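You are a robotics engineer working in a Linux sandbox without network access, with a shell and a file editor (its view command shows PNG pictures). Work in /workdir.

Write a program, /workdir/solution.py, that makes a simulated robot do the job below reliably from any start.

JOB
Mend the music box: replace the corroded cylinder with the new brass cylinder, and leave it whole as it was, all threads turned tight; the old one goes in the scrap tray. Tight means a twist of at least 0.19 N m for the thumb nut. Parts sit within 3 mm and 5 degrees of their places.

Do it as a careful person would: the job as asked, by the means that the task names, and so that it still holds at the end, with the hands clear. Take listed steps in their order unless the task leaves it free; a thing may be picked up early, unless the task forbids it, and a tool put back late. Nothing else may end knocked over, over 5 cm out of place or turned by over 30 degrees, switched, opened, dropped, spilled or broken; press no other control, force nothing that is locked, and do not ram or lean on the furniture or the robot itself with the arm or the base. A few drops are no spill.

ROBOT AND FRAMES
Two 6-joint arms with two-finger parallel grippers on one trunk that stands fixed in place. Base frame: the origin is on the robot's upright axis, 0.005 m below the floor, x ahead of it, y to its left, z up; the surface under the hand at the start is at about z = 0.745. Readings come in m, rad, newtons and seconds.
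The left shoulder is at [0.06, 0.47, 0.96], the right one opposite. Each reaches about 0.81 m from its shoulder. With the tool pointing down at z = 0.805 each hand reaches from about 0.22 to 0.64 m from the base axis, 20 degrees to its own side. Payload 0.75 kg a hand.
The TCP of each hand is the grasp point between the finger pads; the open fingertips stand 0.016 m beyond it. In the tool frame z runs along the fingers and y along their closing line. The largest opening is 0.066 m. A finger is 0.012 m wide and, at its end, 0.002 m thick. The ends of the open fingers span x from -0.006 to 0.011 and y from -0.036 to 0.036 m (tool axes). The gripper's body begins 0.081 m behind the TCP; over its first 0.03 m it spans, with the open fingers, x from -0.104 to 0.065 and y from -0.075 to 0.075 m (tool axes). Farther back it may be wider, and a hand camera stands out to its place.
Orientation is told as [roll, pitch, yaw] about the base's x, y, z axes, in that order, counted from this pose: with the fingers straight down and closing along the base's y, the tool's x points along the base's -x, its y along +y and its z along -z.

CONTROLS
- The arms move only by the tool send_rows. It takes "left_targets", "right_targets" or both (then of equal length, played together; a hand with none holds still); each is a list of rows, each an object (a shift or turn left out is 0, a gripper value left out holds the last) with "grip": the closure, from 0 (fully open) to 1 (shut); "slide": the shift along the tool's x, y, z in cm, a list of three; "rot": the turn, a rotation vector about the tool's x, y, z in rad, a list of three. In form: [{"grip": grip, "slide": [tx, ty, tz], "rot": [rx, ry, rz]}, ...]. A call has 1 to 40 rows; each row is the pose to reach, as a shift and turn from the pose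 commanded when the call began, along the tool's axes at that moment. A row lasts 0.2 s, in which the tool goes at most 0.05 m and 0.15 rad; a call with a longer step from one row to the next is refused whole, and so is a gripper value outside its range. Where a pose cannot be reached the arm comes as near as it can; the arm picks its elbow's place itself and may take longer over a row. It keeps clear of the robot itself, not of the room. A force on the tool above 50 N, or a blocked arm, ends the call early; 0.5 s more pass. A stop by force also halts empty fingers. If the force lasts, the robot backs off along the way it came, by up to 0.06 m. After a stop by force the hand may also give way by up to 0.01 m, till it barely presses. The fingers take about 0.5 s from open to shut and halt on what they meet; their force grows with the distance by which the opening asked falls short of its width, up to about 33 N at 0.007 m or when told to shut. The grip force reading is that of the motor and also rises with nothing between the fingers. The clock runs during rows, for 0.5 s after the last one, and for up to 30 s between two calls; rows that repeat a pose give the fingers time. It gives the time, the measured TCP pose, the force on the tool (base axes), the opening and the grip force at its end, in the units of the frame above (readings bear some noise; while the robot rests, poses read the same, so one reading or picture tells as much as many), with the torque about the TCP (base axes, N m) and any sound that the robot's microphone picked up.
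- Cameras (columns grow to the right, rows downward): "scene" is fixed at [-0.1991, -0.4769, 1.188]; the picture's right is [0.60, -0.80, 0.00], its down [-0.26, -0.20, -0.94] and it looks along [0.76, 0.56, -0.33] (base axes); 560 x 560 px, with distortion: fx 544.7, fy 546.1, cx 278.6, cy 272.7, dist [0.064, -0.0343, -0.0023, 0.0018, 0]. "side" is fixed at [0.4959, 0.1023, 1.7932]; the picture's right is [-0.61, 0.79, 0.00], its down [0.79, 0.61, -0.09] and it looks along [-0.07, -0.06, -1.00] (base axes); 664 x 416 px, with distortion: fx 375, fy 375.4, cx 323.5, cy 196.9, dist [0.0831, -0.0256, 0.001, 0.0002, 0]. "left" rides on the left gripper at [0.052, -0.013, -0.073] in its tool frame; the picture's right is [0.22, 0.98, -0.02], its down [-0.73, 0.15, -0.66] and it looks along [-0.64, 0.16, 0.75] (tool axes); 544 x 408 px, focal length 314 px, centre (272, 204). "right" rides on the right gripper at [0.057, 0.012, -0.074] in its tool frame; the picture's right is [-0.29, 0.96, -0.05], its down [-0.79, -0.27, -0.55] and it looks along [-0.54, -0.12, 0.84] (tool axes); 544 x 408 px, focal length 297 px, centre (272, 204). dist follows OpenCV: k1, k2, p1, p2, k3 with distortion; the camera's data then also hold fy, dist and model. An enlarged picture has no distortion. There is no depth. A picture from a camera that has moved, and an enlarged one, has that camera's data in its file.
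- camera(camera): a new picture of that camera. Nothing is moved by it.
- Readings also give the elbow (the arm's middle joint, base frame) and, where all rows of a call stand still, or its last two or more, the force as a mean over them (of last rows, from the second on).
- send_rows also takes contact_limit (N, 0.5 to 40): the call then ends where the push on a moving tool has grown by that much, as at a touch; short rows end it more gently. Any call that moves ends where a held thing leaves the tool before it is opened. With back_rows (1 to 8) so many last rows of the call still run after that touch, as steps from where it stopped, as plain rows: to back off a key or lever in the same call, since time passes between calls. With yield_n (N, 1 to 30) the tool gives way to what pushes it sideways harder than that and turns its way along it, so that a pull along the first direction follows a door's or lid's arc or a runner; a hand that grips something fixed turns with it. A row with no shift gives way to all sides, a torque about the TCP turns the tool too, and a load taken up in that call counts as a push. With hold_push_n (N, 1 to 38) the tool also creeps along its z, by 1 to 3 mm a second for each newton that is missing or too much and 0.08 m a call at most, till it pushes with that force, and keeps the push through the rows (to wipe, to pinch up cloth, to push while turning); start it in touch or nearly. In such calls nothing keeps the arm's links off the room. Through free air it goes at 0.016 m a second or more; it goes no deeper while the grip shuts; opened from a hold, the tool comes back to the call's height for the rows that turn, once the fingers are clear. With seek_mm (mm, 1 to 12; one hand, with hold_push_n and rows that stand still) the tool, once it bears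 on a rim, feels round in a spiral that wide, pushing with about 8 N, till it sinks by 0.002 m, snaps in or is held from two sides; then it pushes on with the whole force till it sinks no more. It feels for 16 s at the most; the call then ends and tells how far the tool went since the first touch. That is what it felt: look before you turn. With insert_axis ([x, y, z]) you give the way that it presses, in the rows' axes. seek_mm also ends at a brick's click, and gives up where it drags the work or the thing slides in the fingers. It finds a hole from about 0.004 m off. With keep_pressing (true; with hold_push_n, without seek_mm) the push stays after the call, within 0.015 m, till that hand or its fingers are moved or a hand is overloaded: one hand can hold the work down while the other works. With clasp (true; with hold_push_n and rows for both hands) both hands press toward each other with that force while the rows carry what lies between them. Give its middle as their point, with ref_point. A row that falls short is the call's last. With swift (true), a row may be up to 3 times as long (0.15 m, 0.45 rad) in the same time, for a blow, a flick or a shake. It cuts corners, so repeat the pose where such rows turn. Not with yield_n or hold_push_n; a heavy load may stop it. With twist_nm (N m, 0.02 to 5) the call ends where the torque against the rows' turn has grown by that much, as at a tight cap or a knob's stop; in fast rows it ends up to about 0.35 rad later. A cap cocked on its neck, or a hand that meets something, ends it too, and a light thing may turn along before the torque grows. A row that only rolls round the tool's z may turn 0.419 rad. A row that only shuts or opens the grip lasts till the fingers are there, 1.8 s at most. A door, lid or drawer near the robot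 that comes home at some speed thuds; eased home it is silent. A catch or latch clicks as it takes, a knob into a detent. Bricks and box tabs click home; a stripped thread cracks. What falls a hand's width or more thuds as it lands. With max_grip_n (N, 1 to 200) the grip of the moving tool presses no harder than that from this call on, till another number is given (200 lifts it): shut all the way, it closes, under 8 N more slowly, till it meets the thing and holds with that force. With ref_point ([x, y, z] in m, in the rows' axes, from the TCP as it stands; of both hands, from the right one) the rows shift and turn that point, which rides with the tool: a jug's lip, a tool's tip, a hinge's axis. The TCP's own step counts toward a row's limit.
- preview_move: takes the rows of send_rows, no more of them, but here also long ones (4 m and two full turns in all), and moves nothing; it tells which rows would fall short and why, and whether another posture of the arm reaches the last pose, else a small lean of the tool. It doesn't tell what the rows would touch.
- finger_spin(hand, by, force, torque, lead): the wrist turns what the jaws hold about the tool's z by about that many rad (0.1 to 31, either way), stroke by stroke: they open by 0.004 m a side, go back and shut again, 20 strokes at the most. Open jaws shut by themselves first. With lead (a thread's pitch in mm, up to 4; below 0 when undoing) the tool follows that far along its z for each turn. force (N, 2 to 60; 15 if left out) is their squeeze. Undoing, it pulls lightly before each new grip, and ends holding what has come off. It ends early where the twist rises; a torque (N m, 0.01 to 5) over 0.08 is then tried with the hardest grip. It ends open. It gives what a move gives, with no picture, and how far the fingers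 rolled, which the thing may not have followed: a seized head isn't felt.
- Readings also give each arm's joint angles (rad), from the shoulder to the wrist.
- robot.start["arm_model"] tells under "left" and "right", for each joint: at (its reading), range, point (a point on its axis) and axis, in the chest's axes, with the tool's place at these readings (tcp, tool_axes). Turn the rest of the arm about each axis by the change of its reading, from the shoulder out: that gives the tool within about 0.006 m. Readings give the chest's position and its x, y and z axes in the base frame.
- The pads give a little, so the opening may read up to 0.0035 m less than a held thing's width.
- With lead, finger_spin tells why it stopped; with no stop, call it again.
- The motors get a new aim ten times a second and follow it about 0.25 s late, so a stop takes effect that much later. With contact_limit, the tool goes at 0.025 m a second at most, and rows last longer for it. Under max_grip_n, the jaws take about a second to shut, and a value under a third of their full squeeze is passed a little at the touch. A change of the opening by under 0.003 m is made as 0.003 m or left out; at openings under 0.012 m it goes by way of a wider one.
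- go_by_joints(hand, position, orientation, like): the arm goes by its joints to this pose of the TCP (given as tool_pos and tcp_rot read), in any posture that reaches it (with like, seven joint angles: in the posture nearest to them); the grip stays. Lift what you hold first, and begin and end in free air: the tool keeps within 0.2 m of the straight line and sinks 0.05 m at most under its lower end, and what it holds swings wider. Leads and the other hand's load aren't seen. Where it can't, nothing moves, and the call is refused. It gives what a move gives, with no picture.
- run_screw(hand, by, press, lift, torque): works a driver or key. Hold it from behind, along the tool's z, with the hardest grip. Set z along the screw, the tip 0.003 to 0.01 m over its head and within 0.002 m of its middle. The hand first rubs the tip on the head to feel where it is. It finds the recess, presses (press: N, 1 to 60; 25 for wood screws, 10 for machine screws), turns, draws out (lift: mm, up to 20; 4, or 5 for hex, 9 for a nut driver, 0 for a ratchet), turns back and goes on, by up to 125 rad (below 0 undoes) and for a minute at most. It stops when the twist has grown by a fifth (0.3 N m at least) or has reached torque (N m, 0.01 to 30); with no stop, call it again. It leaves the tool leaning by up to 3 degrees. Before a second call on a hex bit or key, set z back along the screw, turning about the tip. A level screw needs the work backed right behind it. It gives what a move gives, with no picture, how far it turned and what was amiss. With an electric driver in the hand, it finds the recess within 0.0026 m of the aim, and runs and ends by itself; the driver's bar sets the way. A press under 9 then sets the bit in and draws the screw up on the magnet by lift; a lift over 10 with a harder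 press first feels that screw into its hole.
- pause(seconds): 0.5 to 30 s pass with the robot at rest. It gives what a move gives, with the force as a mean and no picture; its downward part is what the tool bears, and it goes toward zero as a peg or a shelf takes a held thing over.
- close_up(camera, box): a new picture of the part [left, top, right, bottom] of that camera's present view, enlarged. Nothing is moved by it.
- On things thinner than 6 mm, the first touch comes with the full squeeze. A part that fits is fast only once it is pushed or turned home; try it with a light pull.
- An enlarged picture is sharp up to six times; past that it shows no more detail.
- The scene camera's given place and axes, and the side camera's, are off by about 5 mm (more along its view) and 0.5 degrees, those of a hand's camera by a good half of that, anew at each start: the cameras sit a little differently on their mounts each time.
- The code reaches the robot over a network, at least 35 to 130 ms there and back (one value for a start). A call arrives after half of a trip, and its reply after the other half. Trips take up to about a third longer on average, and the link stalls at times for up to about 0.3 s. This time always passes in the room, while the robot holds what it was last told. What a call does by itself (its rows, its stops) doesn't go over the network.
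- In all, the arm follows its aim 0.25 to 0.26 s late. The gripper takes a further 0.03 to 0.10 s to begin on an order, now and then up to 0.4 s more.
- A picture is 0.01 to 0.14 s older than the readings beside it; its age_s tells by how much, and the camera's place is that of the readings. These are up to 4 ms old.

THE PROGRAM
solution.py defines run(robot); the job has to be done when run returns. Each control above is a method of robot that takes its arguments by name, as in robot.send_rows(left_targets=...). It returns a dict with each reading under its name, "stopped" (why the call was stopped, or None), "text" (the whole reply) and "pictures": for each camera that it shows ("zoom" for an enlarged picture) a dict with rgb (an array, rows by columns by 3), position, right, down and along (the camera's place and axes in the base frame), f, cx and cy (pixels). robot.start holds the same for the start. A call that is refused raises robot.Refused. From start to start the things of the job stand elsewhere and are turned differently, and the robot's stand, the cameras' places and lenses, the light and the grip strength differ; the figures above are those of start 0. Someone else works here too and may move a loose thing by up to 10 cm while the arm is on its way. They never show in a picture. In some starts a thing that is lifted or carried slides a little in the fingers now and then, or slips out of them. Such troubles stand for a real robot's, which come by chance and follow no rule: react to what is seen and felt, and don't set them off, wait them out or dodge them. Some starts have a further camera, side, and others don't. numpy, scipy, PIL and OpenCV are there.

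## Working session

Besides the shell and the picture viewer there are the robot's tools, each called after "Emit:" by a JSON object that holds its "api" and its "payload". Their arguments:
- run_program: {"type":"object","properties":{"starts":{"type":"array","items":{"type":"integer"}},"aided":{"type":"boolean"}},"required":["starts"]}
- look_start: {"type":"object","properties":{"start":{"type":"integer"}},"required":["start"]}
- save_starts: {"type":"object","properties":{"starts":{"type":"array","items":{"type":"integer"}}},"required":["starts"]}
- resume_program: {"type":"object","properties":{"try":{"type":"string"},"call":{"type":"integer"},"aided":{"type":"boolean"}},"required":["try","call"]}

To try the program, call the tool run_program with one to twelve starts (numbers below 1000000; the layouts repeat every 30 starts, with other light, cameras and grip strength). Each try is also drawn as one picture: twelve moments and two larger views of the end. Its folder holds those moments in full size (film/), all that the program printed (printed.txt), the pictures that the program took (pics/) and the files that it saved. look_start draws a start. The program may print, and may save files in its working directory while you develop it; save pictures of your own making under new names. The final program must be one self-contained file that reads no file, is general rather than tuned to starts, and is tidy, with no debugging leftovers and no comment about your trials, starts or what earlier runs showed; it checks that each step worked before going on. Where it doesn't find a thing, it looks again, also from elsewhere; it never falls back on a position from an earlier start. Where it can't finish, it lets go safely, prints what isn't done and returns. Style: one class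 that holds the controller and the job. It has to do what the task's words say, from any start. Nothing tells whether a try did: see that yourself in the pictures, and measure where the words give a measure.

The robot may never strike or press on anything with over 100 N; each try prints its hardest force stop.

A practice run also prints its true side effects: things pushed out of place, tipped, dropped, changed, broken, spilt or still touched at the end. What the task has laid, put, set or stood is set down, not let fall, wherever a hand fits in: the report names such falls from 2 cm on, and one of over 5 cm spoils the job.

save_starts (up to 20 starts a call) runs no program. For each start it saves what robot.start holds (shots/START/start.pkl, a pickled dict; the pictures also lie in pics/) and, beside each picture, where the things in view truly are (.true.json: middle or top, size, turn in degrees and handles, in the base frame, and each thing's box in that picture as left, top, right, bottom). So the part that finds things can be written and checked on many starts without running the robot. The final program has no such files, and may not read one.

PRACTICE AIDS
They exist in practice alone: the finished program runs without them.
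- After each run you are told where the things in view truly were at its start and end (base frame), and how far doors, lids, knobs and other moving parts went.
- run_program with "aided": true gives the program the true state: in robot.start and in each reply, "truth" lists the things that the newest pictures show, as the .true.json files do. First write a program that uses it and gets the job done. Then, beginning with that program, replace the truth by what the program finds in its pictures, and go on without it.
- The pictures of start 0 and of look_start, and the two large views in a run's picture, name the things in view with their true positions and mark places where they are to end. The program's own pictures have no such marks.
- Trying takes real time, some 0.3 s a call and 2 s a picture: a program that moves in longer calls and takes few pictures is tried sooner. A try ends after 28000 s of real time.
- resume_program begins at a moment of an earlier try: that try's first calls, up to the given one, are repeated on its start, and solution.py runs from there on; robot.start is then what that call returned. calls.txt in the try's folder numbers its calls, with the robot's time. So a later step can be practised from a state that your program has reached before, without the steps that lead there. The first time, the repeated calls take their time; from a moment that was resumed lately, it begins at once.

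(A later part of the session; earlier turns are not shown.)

```bash
cd /workdir && wc -l src/*.py && cat mk.sh && cat devlog.py
```

```text
  265 src/a_geom.py
  386 src/b_vision.py
 1092 src/c_ctrl.py
 1743 total
#!/bin/bash
# mk.sh [extra files]: build solution.py (dev build: with extras + devlog)
cd /workdir; cat src/[a-z]_*.py > core.py
if [ $# -gt 0 ]; then cat core.py "$@" > solution.py; else cp core.py solution.py; fi
python3 -m py_compile solution.py

import pickle as _pk, time as _tm, traceback as _tb
class _Rec:
    """development only: records every call"""
    def __init__(s, robot):
        s._r = robot; s.start = robot.start; s.Refused = robot.Refused
        s._left = {}; s._count = 0; s._rng = np.random.default_rng(int(robot.start['pictures']['left']['rgb'].sum()))
        s.log = [('start', {}, s._slim(robot.start), 0)]
    def _slim(s, r):
        d = {k: v for k, v in r.items() if k != 'pictures'}
        d['pictures'] = {c: {k: v for k, v in p.items() if k != 'rgb'} for c, p in r['pictures'].items()}
        return d
    def _inject(s, kw):
        key = next(k for k in kw if k.endswith('_targets')); a = key[:-8]; rows = kw[key]
        last = next(e[2] for e in s.log[::-1] if 'left_tool_pos' in e[2])
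        w = last[a + '_gripper_width']
        if last[a + '_gripper_force'] < 20 or w < 0.003:
            s._left.pop(a, None)
        elif norm(rows[-1]['slide']) > 1.8:
            if a not in s._left:
                s._left[a] = 2.5 + s._rng.exponential(_INJECT[1]) % 36 if s._rng.random() < _INJECT[0] and s._count < _INJECT[2] else 1e9
            p = np.zeros(3)
            for k, row in enumerate(rows):
                s._left[a] -= norm(row['slide'] - p); p = np.array(row['slide'])
                if s._left[a] < 0:
                    s._count += 1
                    s._r.send_rows(**{key: rows[:k + 1]})
                    s._r.send_rows(**{key: [{'grip': max(0, 1 - (w + 0.008) / 0.066)}]})
                    r = s._r.send_rows(**{key: [{'grip': 1.0}]})
                    r['stopped'] = 'INJECTED slip'
                    return r
        return s._r.send_rows(**kw)
    def __getattr__(s, n):
        def f(**kw):
            t = _tm.time()
            try:
                r = s._inject(kw) if n == 'send_rows' and _INJECT[0] else getattr(s._r, n)(**kw)
            except s.Refused as e:
                s.log.append((n, kw, {'refused': str(e), 'pictures': {}}, 0)); print('REFUSED', n, e); raise
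            s.log.append((n, kw, s._slim(r), _tm.time() - t))
            if n == 'camera' and r.get('truth'):
                print('   T', ' '.join('%s(%d,%d,%d y%d t%d)' % (t['name'][:5], *np.round(np.array(t['centre']) * 1e3), t['yaw'], t['tilt']) for t in r['truth'] if t['name'][:5] in _WATCH and 'centre' in t and 'leaflet' not in t['name']))
            extra = [l for l in r['text'].split('\n') if l and not l.startswith(('t:', 'left_', 'right_', 'chest', 'left joints', 'right joints'))]
            if extra and n not in ('camera', 'close_up'): print('   TEXT', len(s.log) - 1, extra)
            return r
        return f
_WATCH = ['music', 'thumb', 'beari', 'corro', 'brass']
np.set_printoptions(precision=4, suppress=True, linewidth=200)
def F(e):
    return '[%.1f %.1f %.1f|%.1f %.1f %.1f]' % (*e[:3] * 1e3, *np.degrees(e[3:]))
def G(arm, g):
    return '%s a%d w%d spin %.0f lean %.1f' % (arm.name, g.along, g.width * 1e3, np.degrees(heading(g.tool[:3, 1])) - 90, np.arctan2(-g.tool[2, 0], -g.tool[2, 2]))
_DUMP = []
def dump(view, name, solids, guess, match):
    if not hasattr(view, 'i'): view.i = len(_REC[0].log) - 1
    _DUMP.append(dict(i=view.i, name=name, solids=solids, guess=guess, place=match.place, share=match.share, amount=match.amount, mount=view.mount, opening=view.opening, blockers=view.blockers, cam=view.place, palette=view.palette.copy()))
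def dump_map(j, views):
    _DUMP.append(dict(i=-1, name='map', bare=j.bare, pale=j.pale, est=j.estimate.copy(), sur=j.surroundings(), views=[(v.place, v.mount, v.opening) for v in views], at=len(_REC[0].log), palette=j.palette.copy(), mounts=[a.mount for a in j.arms]))
_REC = []
_INJECT = globals().get('_INJECT', [0, 15, 99])
_run = run
def run(robot):
    rec = _Rec(robot); _REC.append(rec); t = _tm.time(); c = _tm.process_time()
    import io, contextlib
    buf = io.StringIO()
    try:
        with contextlib.redirect_stdout(buf):
            _run(rec)
    except Exception:
        buf.write(_tb.format_exc()); print(_tb.format_exc()[-500:])
    finally:
        open('out.txt', 'w').write(buf.getvalue())
        print('\n'.join(l for l in buf.getvalue().split('\n') if l.startswith(('!', 'Not done', 'Trouble')))[-900:])
        _pk.dump(rec.log, open('log.pkl', 'wb')); _pk.dump(_DUMP, open('dump.pkl', 'wb'))
        print('real %.0f s, cpu %.0f s, calls %d' % (_tm.time() - t, _tm.process_time() - c, len(rec.log)))
```

```bash
cd /workdir && cat src/a_geom.py
```

```text
"""Mend the music box: swap its corroded cylinder for the brass one.

The hand cameras do the measuring.  Each is first calibrated on its own fingers.  Solid
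models of the things are then laid over the pictures, by colour to find them and by their
edges to place them, and every sight of the box refines a model of the arms' own errors.
"""
from types import SimpleNamespace

import cv2
import numpy as np
from numpy.linalg import inv, norm
from scipy.ndimage import distance_transform_edt, map_coordinates
from scipy.spatial import ConvexHull
from scipy.spatial.transform import Rotation

X, Y, Z = np.eye(3)
MM = 0.001
POINTING_DOWN = np.diag([-1.0, 1, -1])
FINGERTIPS = MM * np.array([3.6, 0, 15.5])
MOST_LEAN = 0.7                    # of the tool, for the hand to clear the table


# ---------------------------------------------------------------- poses and kinematics

def turn(vector):
    return cv2.Rodrigues(np.asarray(vector, float))[0]


def rotvec(rotation):
    return Rotation.from_matrix(rotation).as_rotvec()


def pose(rotation=np.eye(3), place=(0, 0, 0)):
    matrix = np.eye(4)
    matrix[:3, :3], matrix[:3, 3] = rotation, place
    return matrix


def shift(vector):
    return pose(place=vector)


def swing(vector, pivot):
    """The turn by a rotation vector about a point."""
    rotation = turn(vector)
    return pose(rotation, pivot - rotation @ pivot)


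def apply(matrix, points):
    return np.asarray(points) @ matrix[:3, :3].T + matrix[:3, 3]


def apply_all(matrices, points):
    return np.float32(np.c_[points, np.ones(len(points))]) @ np.float32(matrices[:, :3]).transpose(0, 2, 1)


def gap(start, end):
    """Shift and rotation vector that lead from one pose to another, in their common axes."""
    return np.r_[end[:3, 3] - start[:3, 3], rotvec(end[:3, :3] @ start[:3, :3].T)]


def moved(start, step):
    return pose(turn(step[3:]) @ start[:3, :3], start[:3, 3] + step[:3])


def heading(vector):
    return np.arctan2(vector[1], vector[0])


def wrap(angle, period=2 * np.pi):
    return (angle + period / 2) % period - period / 2


def forward(arm, angles):
    """Tool pose and Jacobian at these joint angles."""
    chain, axes, points = np.eye(4), [], []
    for axis, point, angle in zip(arm.axes, arm.points, angles - arm.zero):
        axes.append(chain[:3, :3] @ axis)
        points.append(apply(chain, point))
        chain = chain @ swing(axis * angle, point)
    tool = chain @ arm.tool
    return tool, np.c_[np.cross(axes, tool[:3, 3] - points), axes].T


def inverse(arm, goal):
    """Joint angles for a tool pose, with the elbow up and the wrist not flipped."""
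    wrist = goal[:3, 3] - arm.hand_length * goal[:3, 2]
    waist = arm.zero[0] + arm.axes[0, 2] * wrap(heading(wrist - arm.shoulder)
                                                - heading(arm.points[4] - arm.shoulder))
    angles = np.array([waist, 0.5, 1.2, 0, 0, 0])
    for _ in range(20):
        tool, jacobian = forward(arm, angles)
        back = -arm.hand_length * tool[:3, 2]
        error = wrist - tool[:3, 3] - back
        if norm(error) < 1e-5:
            break
        slope = jacobian[:3, :3] + np.cross(jacobian[3:, :3].T, back).T
        angles[:3] += np.clip(np.linalg.solve(slope, error), -0.5, 0.5)
        angles[2] = max(angles[2], 0.1)
    along, (roll_axis, pitch_axis) = goal[:3, 2], jacobian[3:, 3:5].T
    bend = np.cross(pitch_axis, tool[:3, 2])
    angles[3] = np.arctan2(along @ np.cross(roll_axis, bend), along @ bend)
    angles[4] = np.arccos(np.clip(along @ tool[:3, 2], -1, 1))
    tool, jacobian = forward(arm, angles)
    angles[5] = gap(tool, goal)[3:] @ jacobian[3:, 5]
    return angles


def levers(arm, angles):
    """How far the hand rises for each radian of each joint: the lever of its weight there."""
    tool, jacobian = forward(arm, angles)
    return jacobian[2] + np.cross(jacobian[3:].T, -arm.hand_length / 2 * tool[:3, 2])[:, 2]


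def joint_errors(arm, angles, flaws):
    """How far the joints stand from their readings: six offsets and three sags under weight."""
    return flaws[:6] - levers(arm, angles) * [0, flaws[6], flaws[7], flaws[8], flaws[8], 0]


def stretch(arm, goal):
    return norm(goal[:3, 3] - arm.hand_length * goal[:3, 2] - arm.shoulder)


def reachable(arm, goal, reach, pivot=None):
    """The goal, leant about a pivot (the TCP, if none is given) as far as the arm needs."""
    pivot = goal[:3, 3] if pivot is None else pivot
    axis = np.cross(pivot - arm.shoulder, Z)
    for _ in range(20):
        excess = stretch(arm, goal) - reach
        if excess < 1e-5:
            break
        goal = swing(min(excess / arm.hand_length, 0.1) * axis / norm(axis), pivot) @ goal
    return goal


def pinch(place, spin, lean, point=FINGERTIPS):
    """The tool with a point of it at a place, facing the way of spin and leaning that way."""
    return pose(turn(Z * spin) @ turn(-Y * lean) @ POINTING_DOWN, place) @ shift(-point)


def levelled(place):
    return pose(turn(Z * heading(place[:3, 0])), place[:3, 3])


def rolled_level(place):
    """The pose turned about its own x until its y is level."""
    return place @ pose(turn(-X * np.arctan2(place[2, 1], place[2, 2])))


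def righting(tool):
    """The least tilt in which a part can be laid on the table, with the tool so placed in its axes."""
    axis = np.cross(Z, tool[:3, 2])
    return axis / (norm(axis) + 1e-12) * max(0, np.arctan2(norm(axis), -tool[2, 2]) - MOST_LEAN)


# ---------------------------------------------------------------- the things, in mm at nominal size

TABLE, WALNUT, BRASS, STEEL, VERDIGRIS, BLACK, BEECH, GREY = range(8)
COLOURS = [(93, 76, 58), (75, 52, 34), (108, 82, 28), (101, 99, 92),
           (80, 109, 81), (42, 41, 38), (120, 90, 56), (72, 70, 66)]


def block(x0, x1, y0, y1, z0, z1, material):
    """A solid is its middle, its half sizes, a flag for each round axis, and its material."""
    low, high = np.array([x0, y0, z0]), np.array([x1, y1, z1])
    return [*(low + high) / 2, *abs(high - low) / 2, 0, 0, 0, material]


def drum(x, y, radius, z0, z1, material):
    return [x, y, (z0 + z1) / 2, radius, radius, (z1 - z0) / 2, 1, 1, 0, material]


def cylinder(material):
    return [[0, 0, 0, half, radius, radius, 0, 1, 1, material]
            for half, radius in ((60, 15), (64, 6), (78, 3))]


def tray(length, width):
    x, y = length / 2, width / 2
    return [block(-x, x, -y, y, 0, 4, GREY),
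            *(block(s * x, s * (x - 3), -y, y, 4, 28, GREY) for s in SIDES),
            *(block(-x, x, s * y, s * (y - 3), 4, 28, GREY) for s in SIDES)]


def sized(solids, scale, place=(0, 0, 0)):
    """The solids in metres, at this scale, with their origin at a place given in nominal mm."""
    solids = np.array(solids, float)
    solids[:, :3] += place
    solids[:, :6] *= scale * MM
    return solids


def bounds(solids):
    return (solids[:, :3] - solids[:, 3:6]).min(0), (solids[:, :3] + solids[:, 3:6]).max(0)


def middle(solids):
    return sum(bounds(solids)) / 2


def lowest(solids, up):
    """The height of the solids' lowest point, counted along up from their origin."""
    reach, curved = abs(solids[:, 3:6] * up), solids[:, 6:9]
    return (solids[:, :3] @ up - (reach * (1 - curved)).sum(1) - norm(reach * curved, axis=1)).min()


def postures(tilts, step=10, span=360):
    """Ways in which a thing may lie: for each tilt, its turns about the upright, every so many degrees."""
    return [np.float32([pose(turn(Z * np.radians(spin)) @ turn(tilt)) for spin in range(-span, 0, step)])
            for tilt in tilts]


def lattice(*axes):
    return np.stack(np.meshgrid(*axes, indexing="ij"), -1).reshape(-1, len(axes))


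SIDES = (-1, 1)
BOX = [block(-119.5, 119.5, -69, 69, 0, 5, WALNUT), block(-115, 115, -64.6, 64.6, 5, 38.5, WALNUT),
       block(-105.4, 105.4, -56.4, 56.4, 38.5, 43.6, BRASS),
       block(-36.2, 36.2, -52.3, -36.3, 43.6, 58, BRASS), block(-36.2, 36.2, -52.3, -15.4, 58, 59.5, STEEL),
       drum(-86, -37.1, 15.9, 43.6, 55.2, BRASS), drum(-86, -37.1, 4.9, 55.2, 59.8, BRASS),
       drum(88, -38, 11.7, 47, 50.5, BRASS), drum(88, -38, 2, 50.5, 57.6, STEEL),
       *(drum(x, -43.9, 2.8, 59.5, 59.8, BLACK) for x in (-26, 0, 26)),
       *(block(s * 65.3, s * 76.8, y0, y1, 43.6, top, BRASS) for s in SIDES
         for y0, y1, top in ((-13, -3.7, 70.8), (-3.7, 3.7, 64), (3.7, 43, 70.8))),
       *(drum(s * 71, 27, 2.5, 70.8, 89.8, STEEL) for s in SIDES)]
BRIDGE = [block(-82, 82, 35.2, 48, 0, 3.6, STEEL), block(-19.3, 19.3, 37, 45.9, 3.6, 19, BLACK),
          *(block(s * 65.3, s * 82, -10.8, 35.2, 0, 3.6, STEEL) for s in SIDES)]
NUT = [drum(0, 0, 6.8, 0, 8, BRASS), drum(0, 0, 12.7, 8, 20, BRASS), drum(0, 0, 2.9, -0.1, 20.1, WALNUT)]
HOLDER = [block(-90, 90, -40, 40, -34, -24, BEECH),      # about the cylinder that lies in it
          *(block(s * 65.5, s * 76.5, -15.5, 15.5, -24, 5, BEECH) for s in SIDES)]
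CYLINDER_SEAT, BRIDGE_SEAT = (0, 0, 67), (0, 0, 70.8)
NUT_SEATS = [(s * 71, 27, 74.8) for s in SIDES]

# The first posture is the usual one; a part that has fallen may lie in any.
BOX_POSTURES, TRAY_POSTURES = postures([0 * X]), postures([0 * X], span=180)
NUT_POSTURES = postures([0 * Y, np.pi * Y], 360) + postures([0.95 * Y, 1.57 * Y, 2.3 * Y], 30)
BRIDGE_POSTURES = postures([0 * X, 2.83 * X, -1.7 * X, 0.8 * X, -0.8 * X, 0.3 * Y, -0.3 * Y])
CYLINDER_POSTURES = postures([0 * Y, 0.25 * Y, -0.25 * Y], span=180)

# Where the fingers take a part: the place, the way the tool faces, the width held, how much worse than the best.
NUT_HOLDS = [((0, 0, 14), 0, 25.4, 0), ((0, 0, 11), 0, 25.4, 1.5)]
BRIDGE_HOLDS = [(place, (quarter + half) * np.pi / 2, width, cost) for half in (0, 2)
                for place, quarter, width, cost in (((0, 41.5, 11), 0, 8.9, 0), ((0, 41.5, 11), 1, 38.6, 1),
                                                    ((-73.6, 24, 1.8), 1, 16.7, 25), ((73.6, 24, 1.8), 1, 16.7, 25))]
CYLINDER_HOLDS = [((along, 0, -2), spin, 30, 1 + abs(along) / 20) for along in (0, -19, 19) for spin in (0, np.pi)]
# The leans of the tool at which its camera sees a held part and its seat best.
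NUT_LEANS, BRIDGE_LEANS, CYLINDER_LEANS = (0.2, 0.7), (-0.5, 0), (-0.3, 0.6)

# One finger in the tool's axes, with the jaws shut: its straight edges and two convex pieces.
FINGER_EDGES = MM * np.array([
    [(8.6, 1.6, 15.5), (18.7, 24.8, -36)], [(8.6, -0.1, 15.5), (-1.35, -0.1, 15.6)],
    [(-1.35, -0.1, 15.6), (-19.5, 5.0, -36)], [(8.6, -0.1, 15.5), (18.4, 5.4, -36)],
    [(2.35, 1.7, -2.1), (9.6, 5.8, -40)], [(2.35, 1.7, -2.1), (-11.15, 5.4, -40)]])
KNUCKLE = [(19.1, 26, -38), (18.8, 5.6, -38), (-20.3, 26, -38), (-20.3, 5.2, -38)]
FINGER_HULLS = [ConvexHull(MM * np.array(KNUCKLE + rest)).equations for rest in (
    [(8.6, 0, 15.5), (-1.4, 0, 15.5), (8.6, 1.6, 15.5), (-1.4, 1.6, 15.5)],
    [(33, 6, -48), (33, 32, -48), (33, 8, -66), (33, 35, -66), (-30, 8, -70), (-30, 35, -70)])]
# Points on the hand's body, its camera and the roots of its open fingers.
HAND = MM * np.r_[lattice(np.linspace(-104, 65, 9), np.linspace(-75, 75, 9), [-81]),
                  lattice([50, 75], [-30, -10, 10, 30], [-60]),
                  lattice([-20, 0, 20], [-50, -30, 30, 50], [-38]), lattice([-13, 15], [-40, -25, 25, 40], [-18])]
# Points on the end of one finger, from its pad as it grips out to its back as it stands open.
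FINGER_END = MM * np.r_[lattice([-1.4, 8.6], [0, 5, 10], [15.5]), lattice([-5, 11], [0, 8, 15], [5]),
                        lattice([-9, 13], [0, 10, 20], [-6])]
```

```bash
cd /workdir && cat src/b_vision.py
```

```text
def spaced(length):
    """Evenly spread shares from -1 to 1, about every 2.5 mm of this length."""
    count = max(1, round(length / (2.5 * MM)))
    return (2 * np.arange(count)[:, None] + 1) / count - 1


def edge_points(solids, eye):
    """Points and tangents on the solids' edges and on their outlines as seen from the eye."""
    points, tangents = [], []
    for centre, half, curved in zip(solids[:, :3], solids[:, 3:6], solids[:, 6:9]):
        for index in np.flatnonzero(curved == 0):
            axis, u, v = np.roll(np.eye(3), -index, 0)
            lines = (u + v, u - v, v - u, -u - v)
            if curved.any():
                angle = np.pi * spaced(2 * np.pi * (half @ u + 2 * MM))
                for side in SIDES:
                    points.append(centre + half * (side * axis + np.cos(angle) * u + np.sin(angle) * v))
                    tangents.append(np.cos(angle) * v - np.sin(angle) * u)
                out = (eye - centre) / half * curved
                lines = [(out + side * np.sqrt(out @ out - 1) * np.cross(axis, out)) / (out @ out)
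                         for side in SIDES if out @ out > 1]
            share = spaced(2 * half[index])
            for line in lines:
                points.append(centre + half * (line + share * axis))
                tangents.append(axis + 0 * share)
    return np.concatenate(points), np.concatenate(tangents)


def cast(solids, eye, rays, grow=0.0):
    """For each ray: how many of its lengths away it meets a solid, which material, which face."""
    half, curved = np.maximum(solids[:, 3:6] + grow, 1e-5), solids[:, 6:9]
    origin, way = (eye - solids[:, :3]) / half, rays[:, None] / half + 1e-12
    a = (way * way * curved).sum(2) + 1e-18
    b = (way * (origin * curved)).sum(2)
    square = b * b - a * ((origin * origin * curved).sum(1) - 1)
    root = np.sqrt(np.maximum(square, 0))
    entries = np.dstack([(-np.sign(way) - origin) / way, (-b - root) / a])
    near = entries.max(2)
    far = np.minimum(((np.sign(way) - origin) / way).min(2), (root - b) / a)
    near[(square < 0) | (near > far) | (near < 0)] = np.inf
    first = np.arange(len(rays)), near.argmin(1)
    met = np.isfinite(near[first])
    return (near[first], np.where(met, solids[first[1], 9], TABLE).astype(int),
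            np.where(met, entries[first].argmax(1), -1))


# ---------------------------------------------------------------- pictures

def tones(rgb):
    """Log brightness, red against green and yellow against blue: their steps ignore the light."""
    mix = np.float32([[1 / 3, 1, 0.5], [1 / 3, -1, 0.5], [1 / 3, 0, -1]])
    return np.log(np.asarray(rgb, np.float32) + 10) @ mix


def camera_pose(picture):
    axes = np.array([picture["right"], picture["down"], picture["along"]]).T
    return pose(Rotation.from_matrix(axes).as_matrix(), picture["position"])


def make_view(picture, mount, opening, palette):
    """A hand camera's picture.  Its blockers are (solids, pose) pairs that may hide what is sought."""
    image = tones(cv2.GaussianBlur(np.asarray(picture["rgb"], np.float32), (0, 0), 0.8))
    return SimpleNamespace(image=image, size=np.array(image.shape[1::-1]), focal=picture["f"],
                           centre=np.array([picture["cx"], picture["cy"]]) - 0.5,
                           mount=mount, opening=opening, palette=palette, blockers=[])


def project(view, points):
    return points[..., :2] / np.maximum(points[..., 2:], 1e-3) * view.focal + view.centre


def rays_at(view, pixels):
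    return np.concatenate([(pixels - view.centre) / view.focal, np.ones_like(pixels[..., :1])], -1)


def sample(image, pixels):
    return cv2.remap(image, pixels.astype(np.float32), None, cv2.INTER_LINEAR,
                     borderMode=cv2.BORDER_REPLICATE)


def in_sight(view, points, margin=0.7 * MM):
    """Which points (camera axes) are in the picture and hidden by neither finger nor blocker."""
    pixels = project(view, points)
    seen = (points[:, 2] > 0.01) & (pixels > 3).all(1) & (pixels < view.size - 4).all(1)
    for side in SIDES:
        eye = view.mount[:3, 3] * [1, side, 1] - Y * view.opening / 2
        rays = points @ view.mount[:3, :3].T * [1, side, 1]
        for hull in FINGER_HULLS:
            slope = rays @ hull[:, :3].T + 1e-15
            at = (margin - hull[:, 3] - hull[:, :3] @ eye) / slope
            seen &= np.where(slope < 0, at, 0).max(1, initial=0) > np.where(slope > 0, at, 1).min(1, initial=1)
    for solids, place in view.blockers:
        seen &= cast(solids, inv(place)[:3, 3], points @ place[:3, :3], margin)[0] > 1
    return seen


def across(view, place, points, tangents):
    """Pixels of edge points, the edges' normals there, and how many pixels each stands for."""
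    pixels = project(view, apply(place, points))
    along = project(view, apply(place, points + 2.5 * MM * tangents)) - pixels
    length = norm(along, axis=1) + 1e-9
    return pixels, along[:, ::-1] * [1, -1] / length[:, None], length


def surfaces(view, place, solids, rays):
    """What the camera's rays meet on a thing; those that pass it take the material of what lies behind."""
    depth, material, face = cast(solids, inv(place)[:3, 3], rays @ place[:3, :3])
    for others, their_place in view.blockers:
        open_ = material == TABLE
        material[open_] = cast(others, inv(their_place)[:3, 3], rays[open_] @ their_place[:3, :3])[1]
    return depth, material, face


def visible_edges(view, place, solids):
    """Edge points that the view shows: points, normals, expected steps in tone, weights."""
    eye = inv(place)[:3, 3]
    points, tangents = edge_points(solids, eye)
    seen = np.flatnonzero(in_sight(view, apply(place, points)))
    seen = seen[cast(solids, eye, points[seen] - eye, -0.05 * MM)[0] > 0.999]
    pixels, normals, length = across(view, place, points[seen], tangents[seen])
    depth, material, face = zip(*(surfaces(view, place, solids, rays_at(view, pixels + 0.7 * side * normals))
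                                  for side in SIDES))
    jump = abs(np.minimum(depth[0], 9) - np.minimum(depth[1], 9)) > 4 * MM
    weight = np.max([1.0 * (material[0] != material[1]), 0.7 * jump, 0.25 * (face[0] != face[1])], 0)
    keep = weight > 0
    return (points[seen][keep], normals[keep], (view.palette[material[1]] - view.palette[material[0]])[keep],
            (weight * np.minimum(length / 4, 1))[keep])


def finger_edges(view, place, lines):
    """The same for the fingers' own edges."""
    ways = lines[:, 1] - lines[:, 0]
    shares = np.linspace(0.12, 0.9, 14)[:, None, None]
    points = (lines[:, 0] + shares * ways).reshape(-1, 3) + Y * view.opening / 2
    tangents = np.tile(ways, (len(shares), 1))
    points, tangents = np.r_[points, points * [1, -1, 1]], np.r_[tangents, tangents * [1, -1, 1]]
    pixels, normals, _ = across(view, place, points, tangents)
    keep = ((pixels > 5) & (pixels < view.size - 5)).all(1)
    return points[keep], normals[keep], 0 * points[keep], np.ones(keep.sum())


def edge_candidates(view, pixels, normals, steps, radius):
    """The three likeliest edges along each normal: their offsets and how much to believe them."""
    offsets = np.arange(-radius - 2, radius + 3)
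    line = pixels[:, None] + offsets[:, None] * normals[:, None]
    aside = normals[:, None, ::-1] * [1, -1]
    profile = sum(sample(view.image, line + by * aside) for by in (-1.5, 0, 1.5)) / 3
    slope = np.sqrt((profile[:, 2:] - profile[:, :-2]) ** 2 @ [1, 1, 0.6])
    before, here, after = slope[:, :-2], slope[:, 1:-1], slope[:, 2:]
    expected = norm(steps[:, 1:], axis=1, keepdims=True)
    found = np.einsum("nkc,nc->nk", (profile[:, 4:] - profile[:, :-4])[..., 1:], steps[:, 1:])
    trust = np.minimum(expected / 0.4, 1)
    hue = 0.6 * (1 - trust) + trust * np.clip(0.15 + 2.5 * found / (expected ** 2 + 1e-6), 0.05, 1)
    belief = here ** 2 / (here ** 2 + 0.06 ** 2) * ((here >= before) & (here > after)) * hue
    peaks = offsets[2:-2] + (before - after) / 2 / np.minimum(before - 2 * here + after, -1e-6)
    best = np.argsort(-belief, 1)[:, :3]
    return np.take_along_axis(peaks, best, 1), np.take_along_axis(belief, best, 1)


def align(views, model, guess, doubt, radii=(12, 7, 5, 4), edges=visible_edges):
    """Lay a model's edges on those of pictures from one camera place.

    doubt is how far the guess may be off: three shifts and three turns in the model's axes.
    Gives the model's pose in the camera's axes, the share and amount of its edges that were
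    met, and how firmly they pin the six freedoms.
    """
    place, stiffness = guess, np.diag(10 / np.square(doubt))
    for radius in radii:
        found = []
        for view in views:
            points, normals, steps, weights = edges(view, place, model)
            if len(points):
                spots = apply(place, points)
                found.append((points, normals, weights, spots[:, :2] / spots[:, 2:], 0 * weights + view.focal,
                              *edge_candidates(view, project(view, spots), normals, steps, radius)))
        if sum(len(each[0]) for each in found) < 15:
            return SimpleNamespace(place=guess, share=0.0, amount=0.0, firmness=0 * stiffness)
        points, normals, weights, start, focal, offsets, beliefs = map(np.concatenate, zip(*found))
        for blur in np.geomspace(radius / 2, radius / 5, 4):
            spots = apply(place, points)
            flat = spots[:, :2] / spots[:, 2:]
            errors = offsets - (focal * ((flat - start) * normals).sum(1))[:, None]
            shares = beliefs * np.exp(-0.5 * np.minimum((errors / blur) ** 2, 50))
            total = shares.sum(1)
            met, error = weights * total / (total + 0.25), (shares * errors).sum(1) / (total + 1e-30)
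            slope = np.c_[normals, -(normals * flat).sum(1)] * (focal / spots[:, 2])[:, None] @ place[:3, :3]
            slope = np.c_[slope, np.cross(points, slope)] / blur
            strayed, firmness = gap(np.eye(4), inv(guess) @ place), slope.T * met @ slope
            step = np.linalg.solve(firmness + stiffness, slope.T @ (met * error / blur) - stiffness @ strayed)
            place = place @ pose(turn(step[3:]), step[:3])
    return SimpleNamespace(place=place, share=met.sum() / weights.sum(), amount=met.sum(), firmness=firmness / 10)


def calibrate_mount(views, mount):
    """The camera's true place on the hand, from pictures of the fingers at several openings."""
    place, score = inv(mount), 0
    grid = MM * lattice(range(-11, 12), range(-11, 12), range(-20, 21, 2))
    for view in views:
        soft = cv2.GaussianBlur(view.image, (0, 0), 2)
        points, normals, _, _ = finger_edges(view, place, FINGER_EDGES)
        pixels = project(view, apply(place, points) + grid[:, None])
        step = norm(sample(soft, pixels + 2 * normals) - sample(soft, pixels - 2 * normals), axis=2)
        score = score + (step / (step + 0.15)).mean(1)
    match = align(views, FINGER_EDGES, shift(grid[score.argmax()]) @ place,
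                  [0.02] * 3 + [0.005] * 3, (7, 5, 3, 3), finger_edges)
    return inv(match.place), match.share


def coarse_grid(view):
    return np.stack(np.meshgrid(*(np.arange(0, count, 4) + 1.5 for count in view.size)), -1)


def colour_map(view, depth, blur=2):
    """The softened tones, with a fourth layer that is 0 where something nearer than depth covers them."""
    grid = coarse_grid(view)
    clear = in_sight(view, depth * rays_at(view, grid.reshape(-1, 2)), 0.01 * depth).reshape(grid.shape[:2])
    return np.dstack([cv2.GaussianBlur(view.image, (0, 0), blur),
                      cv2.resize(clear.astype(np.float32), tuple(view.size))])


def colour_patch(view, solids, place, count=400, margin=0.015):
    """Points spread over a thing and the ground round it as the camera sees them, and their tones."""
    low, high = bounds(solids)
    spread = (np.arange(count)[:, None] * [0.8191725, 0.6710436, 0.5497005] + 0.5) % 1
    rays = apply(place, (low + high) / 2 + (spread - 0.5) * ((high - low) * [1, 1, 0.6] + 2 * margin))
    depth, material, _ = surfaces(view, place, solids, rays)
    return apply(inv(place), rays * np.where(np.isfinite(depth), depth, 1)[:, None]), view.palette[material]


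def likeness(view, colours, patch, places):
    """How well the picture's colours agree with a patch at each of many poses: 1 at best."""
    points, expected = patch
    seen = sample(colours, project(view, apply_all(places, points)))
    clear, gain = seen[..., 3], np.float32([0.25, 1.3, 1])
    a, b, count = seen[..., :3] * gain * seen[..., 3:], expected * gain, clear.sum(1) + 1e-3
    sum_a, sum_b = a.sum(1), clear @ b
    shared = np.einsum("knc,nc->k", a, b) - (sum_a * sum_b).sum(1) / count
    spread = (np.einsum("knc,knc->k", a, seen[..., :3] * gain) + clear @ (b * b).sum(1)
              - (sum_a ** 2 + sum_b ** 2).sum(1) / count)
    return 2 * shared / (spread + 0.2 * b.var(0).sum() * len(b))


def drift(view, colours, solids, place, doubt):
    """Let a pose wander to where the colours agree best."""
    chance, doubt = np.random.default_rng(0), np.array(doubt, float)
    for round_ in range(8):
        if round_ % 3 == 0:
            patch = colour_patch(view, solids, place)
        steps = chance.normal(size=(300, 6)) * doubt
        steps[0] = 0
        trials = np.tile(np.eye(4), (len(steps), 1, 1))
        trials[:, :3, :3], trials[:, :3, 3] = Rotation.from_rotvec(steps[:, 3:]).as_matrix(), steps[:, :3]
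        scores = likeness(view, colours, patch, place @ trials)
        step = steps[np.argsort(-scores)[:5]].mean(0)
        place = place @ pose(turn(step[3:]), step[:3])
        doubt *= [0.65] * 3 + [0.75] * 3
    return place, scores.max()


def best_match(view, solids, guess, doubt, wide):
    """Align from a guess and, if that fits poorly or a wide look is wanted, from round about it too."""
    match = align([view], solids, guess, doubt)
    if wide or match.share < 0.45:
        starts = [drift(view, colour_map(view, guess[2, 3]), solids, guess, doubt)[0]]
        starts += [guess @ shift(side * 1.5 * step) for step in np.diag(doubt[:3]) for side in SIDES]
        rival = max((align([view], solids, start, doubt) for start in starts), key=lambda each: each.share)
        if rival.share > match.share + 0.04:
            return rival
    return match


def table_tone(view, solids, place):
    """The table's tone round a known thing, with the camera's colour cast taken out."""
    points, expected = colour_patch(view, solids, place, 3000, 0.04)
    spots = apply(place, points)
    odd, seen = sample(view.image, project(view, spots)[None])[0] - expected, in_sight(view, spots)
    table = (expected == view.palette[TABLE]).all(1)
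    return view.palette[TABLE] + np.median(odd[seen & table], 0) - np.median(odd[seen & ~table], 0)


def grain(view):
    """Which way the picture's edges run: vectors at twice the angle of their normals, 1 long at most."""
    down, right = np.gradient(view.image, axis=(0, 1))
    xx, xy, yy = (cv2.GaussianBlur((a * b).sum(2), (0, 0), 2.5)
                  for a, b in ((right, right), (right, down), (down, down)))
    return np.dstack([xx - yy, 2 * xy]) / (xx + yy + 0.001)[..., None]


def kinship(view, field, outline, places):
    """How well the picture's edges run with an outline at each of many poses: 1 at best."""
    pixels, ahead = (project(view, apply_all(places, points)) for points in outline)
    (dx, dy), (a, b) = np.moveaxis(ahead - pixels, 2, 0), np.moveaxis(sample(field, pixels), 2, 0)
    return ((a * (dy * dy - dx * dx) - 2 * b * dx * dy) / (dx * dx + dy * dy + 1e-9)).mean(1)


def merit(view, colours, solids, match):
    """How much edges and colours together speak for a match: over 1 where a thing is in plain sight."""
    colour = likeness(view, colours, colour_patch(view, solids, match.place), match.place[None])[0]
    return max(0, 0.3 + colour) * match.share ** 2 * np.sqrt(match.amount)


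def without_known(view, colours):
    """The colour map with the view's blockers painted over in the table's tone, and the grain without their edges."""
    grid, fresh = coarse_grid(view), colours[..., 3].copy()
    known = np.zeros((*grid.shape[:2], 4), np.float32)
    for solids, place in view.blockers:
        eye = inv(place)[:3, 3]
        material = cast(solids, eye, rays_at(view, grid.reshape(-1, 2)) @ place[:3, :3])[1].reshape(grid.shape[:2])
        known[material != TABLE, :3] = (view.palette - view.palette[TABLE])[material[material != TABLE]]
        points = apply(place, edge_points(solids, eye)[0])
        for pixel in project(view, points[in_sight(view, points, -0.3 * MM)]):
            cv2.circle(fresh, np.int32(pixel).tolist(), 5, 0, -1)
    known = cv2.GaussianBlur(cv2.resize(known, tuple(view.size)), (0, 0), 3)
    return colours - known, grain(view) * fresh[..., None]


def likeliest(view, colours, field, solids, places):
    """Of many poses that differ only in place and heading, a few distinct ones that suit the view best."""
    posture, up = places[0, :3, :3], places[0, 2, :3]
    places = np.float32(view.place) @ places
    places = places[in_sight(view, apply_all(places, [middle(solids)])[:, 0])]
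    if not len(places):
        return
    points, tangents = edge_points(solids, up)
    on_top = np.flatnonzero(((tangents @ up) ** 2 < 0.5) & (cast(solids, up, points - up, -0.3 * MM)[0] > 0.999))
    on_top = on_top[::len(on_top) // 100 + 1]
    outline = points[on_top], (points + MM * tangents)[on_top]
    patch = colour_patch(SimpleNamespace(palette=view.palette, blockers=[]), solids,
                         pose(POINTING_DOWN @ posture, Z), 150)
    colour, edges = np.hstack([(likeness(view, colours, patch, some), kinship(view, field, outline, some))
                               for some in np.array_split(places, len(places) // 2000 + 1)])
    for weight in (1.5, 0, 1.5, 0, 1.5, 0.5, 1.5, 0):
        best = places[(colour + weight * edges).argmax()].astype(float)
        colour[(norm(places[:, :3, 3] - best[:3, 3], axis=1) < 0.025) & (places[:, :3, 1] @ best[:3, 1] > 0.9)] = -9
        yield best


def search(view, trials, tilt):
    """Merits and poses of the best matches near trial poses, given as (solids, poses), tilted by up to tilt."""
    colours, found = colour_map(view, 0.13, blur=3), []
    novel, field = without_known(view, colours)
    for solids, places in trials:
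        for place in likeliest(view, novel, field, solids, places):
            for guess in (place, drift(view, colours, solids, place, [6 * MM] * 3 + [tilt / 3, tilt / 3, 0.1])[0]):
                match = align([view], solids, guess, [0.02, 0.02, 0.03, tilt, tilt, 0.3], (9, 6, 4, 3))
                found.append((merit(view, colours, solids, match), inv(view.place) @ match.place))
    return found


def difference(solids, one, other):
    """How far two poses of a thing lie apart: at its middle, and in the way of its main axis."""
    return norm(apply(one - other, middle(solids))), norm((one - other)[:, 0 if solids[0, 8] else 2])


def distinct(solids, places, distance, angle=np.inf):
    """The poses without those that are like an earlier one."""
    kept = []
    for place in places:
        if all(np.greater(difference(solids, place, other), (distance, angle)).any() for other in kept):
            kept.append(place)
    return kept


def bore_shows(view, solids, place):
    """How well a nut's dark bore bears out its pose: 1 if it is turned away, more if it shows, less if not."""
    eye = inv(place)[:3, 3]
    rim = 4.8 * MM * np.array([0 * X, X, Y, -X, -Y]) + Z * bounds(solids)[int(eye[2] > 0)][2]
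    bore, *round_it = sample(view.image, project(view, apply(place, rim))[None])[0, :, 0]
    return 0.5 + np.clip(np.median(round_it) - bore, 0, 0.6) if abs(eye[2]) > 0.4 * norm(eye) else 1


def cross_check(views, solids, places, bored):
    """Of these poses, the one that two views bear out best and agree on: merit, pose."""
    colours, found = [colour_map(view, 0.13, blur=3) for view in views], [(0, np.eye(4))]
    for place in places:
        matches = []
        for view in 2 * views:
            matches.append(align([view], solids, view.place @ place, [5 * MM] * 3 + [0.15] * 3))
            before, place = place, inv(view.place) @ matches[-1].place
        merits = [merit(view, its_colours, solids, match) * (bore_shows(view, solids, match.place) if bored else 1)
                  for view, its_colours, match in zip(views, colours, matches[2:])]
        discord = norm(np.divide(difference(solids, place, before), (0.008, 0.3))) ** 2
        found.append((np.sqrt(np.prod(merits)) / (1 + discord), place))
    return max(found, key=lambda each: each[0])
```

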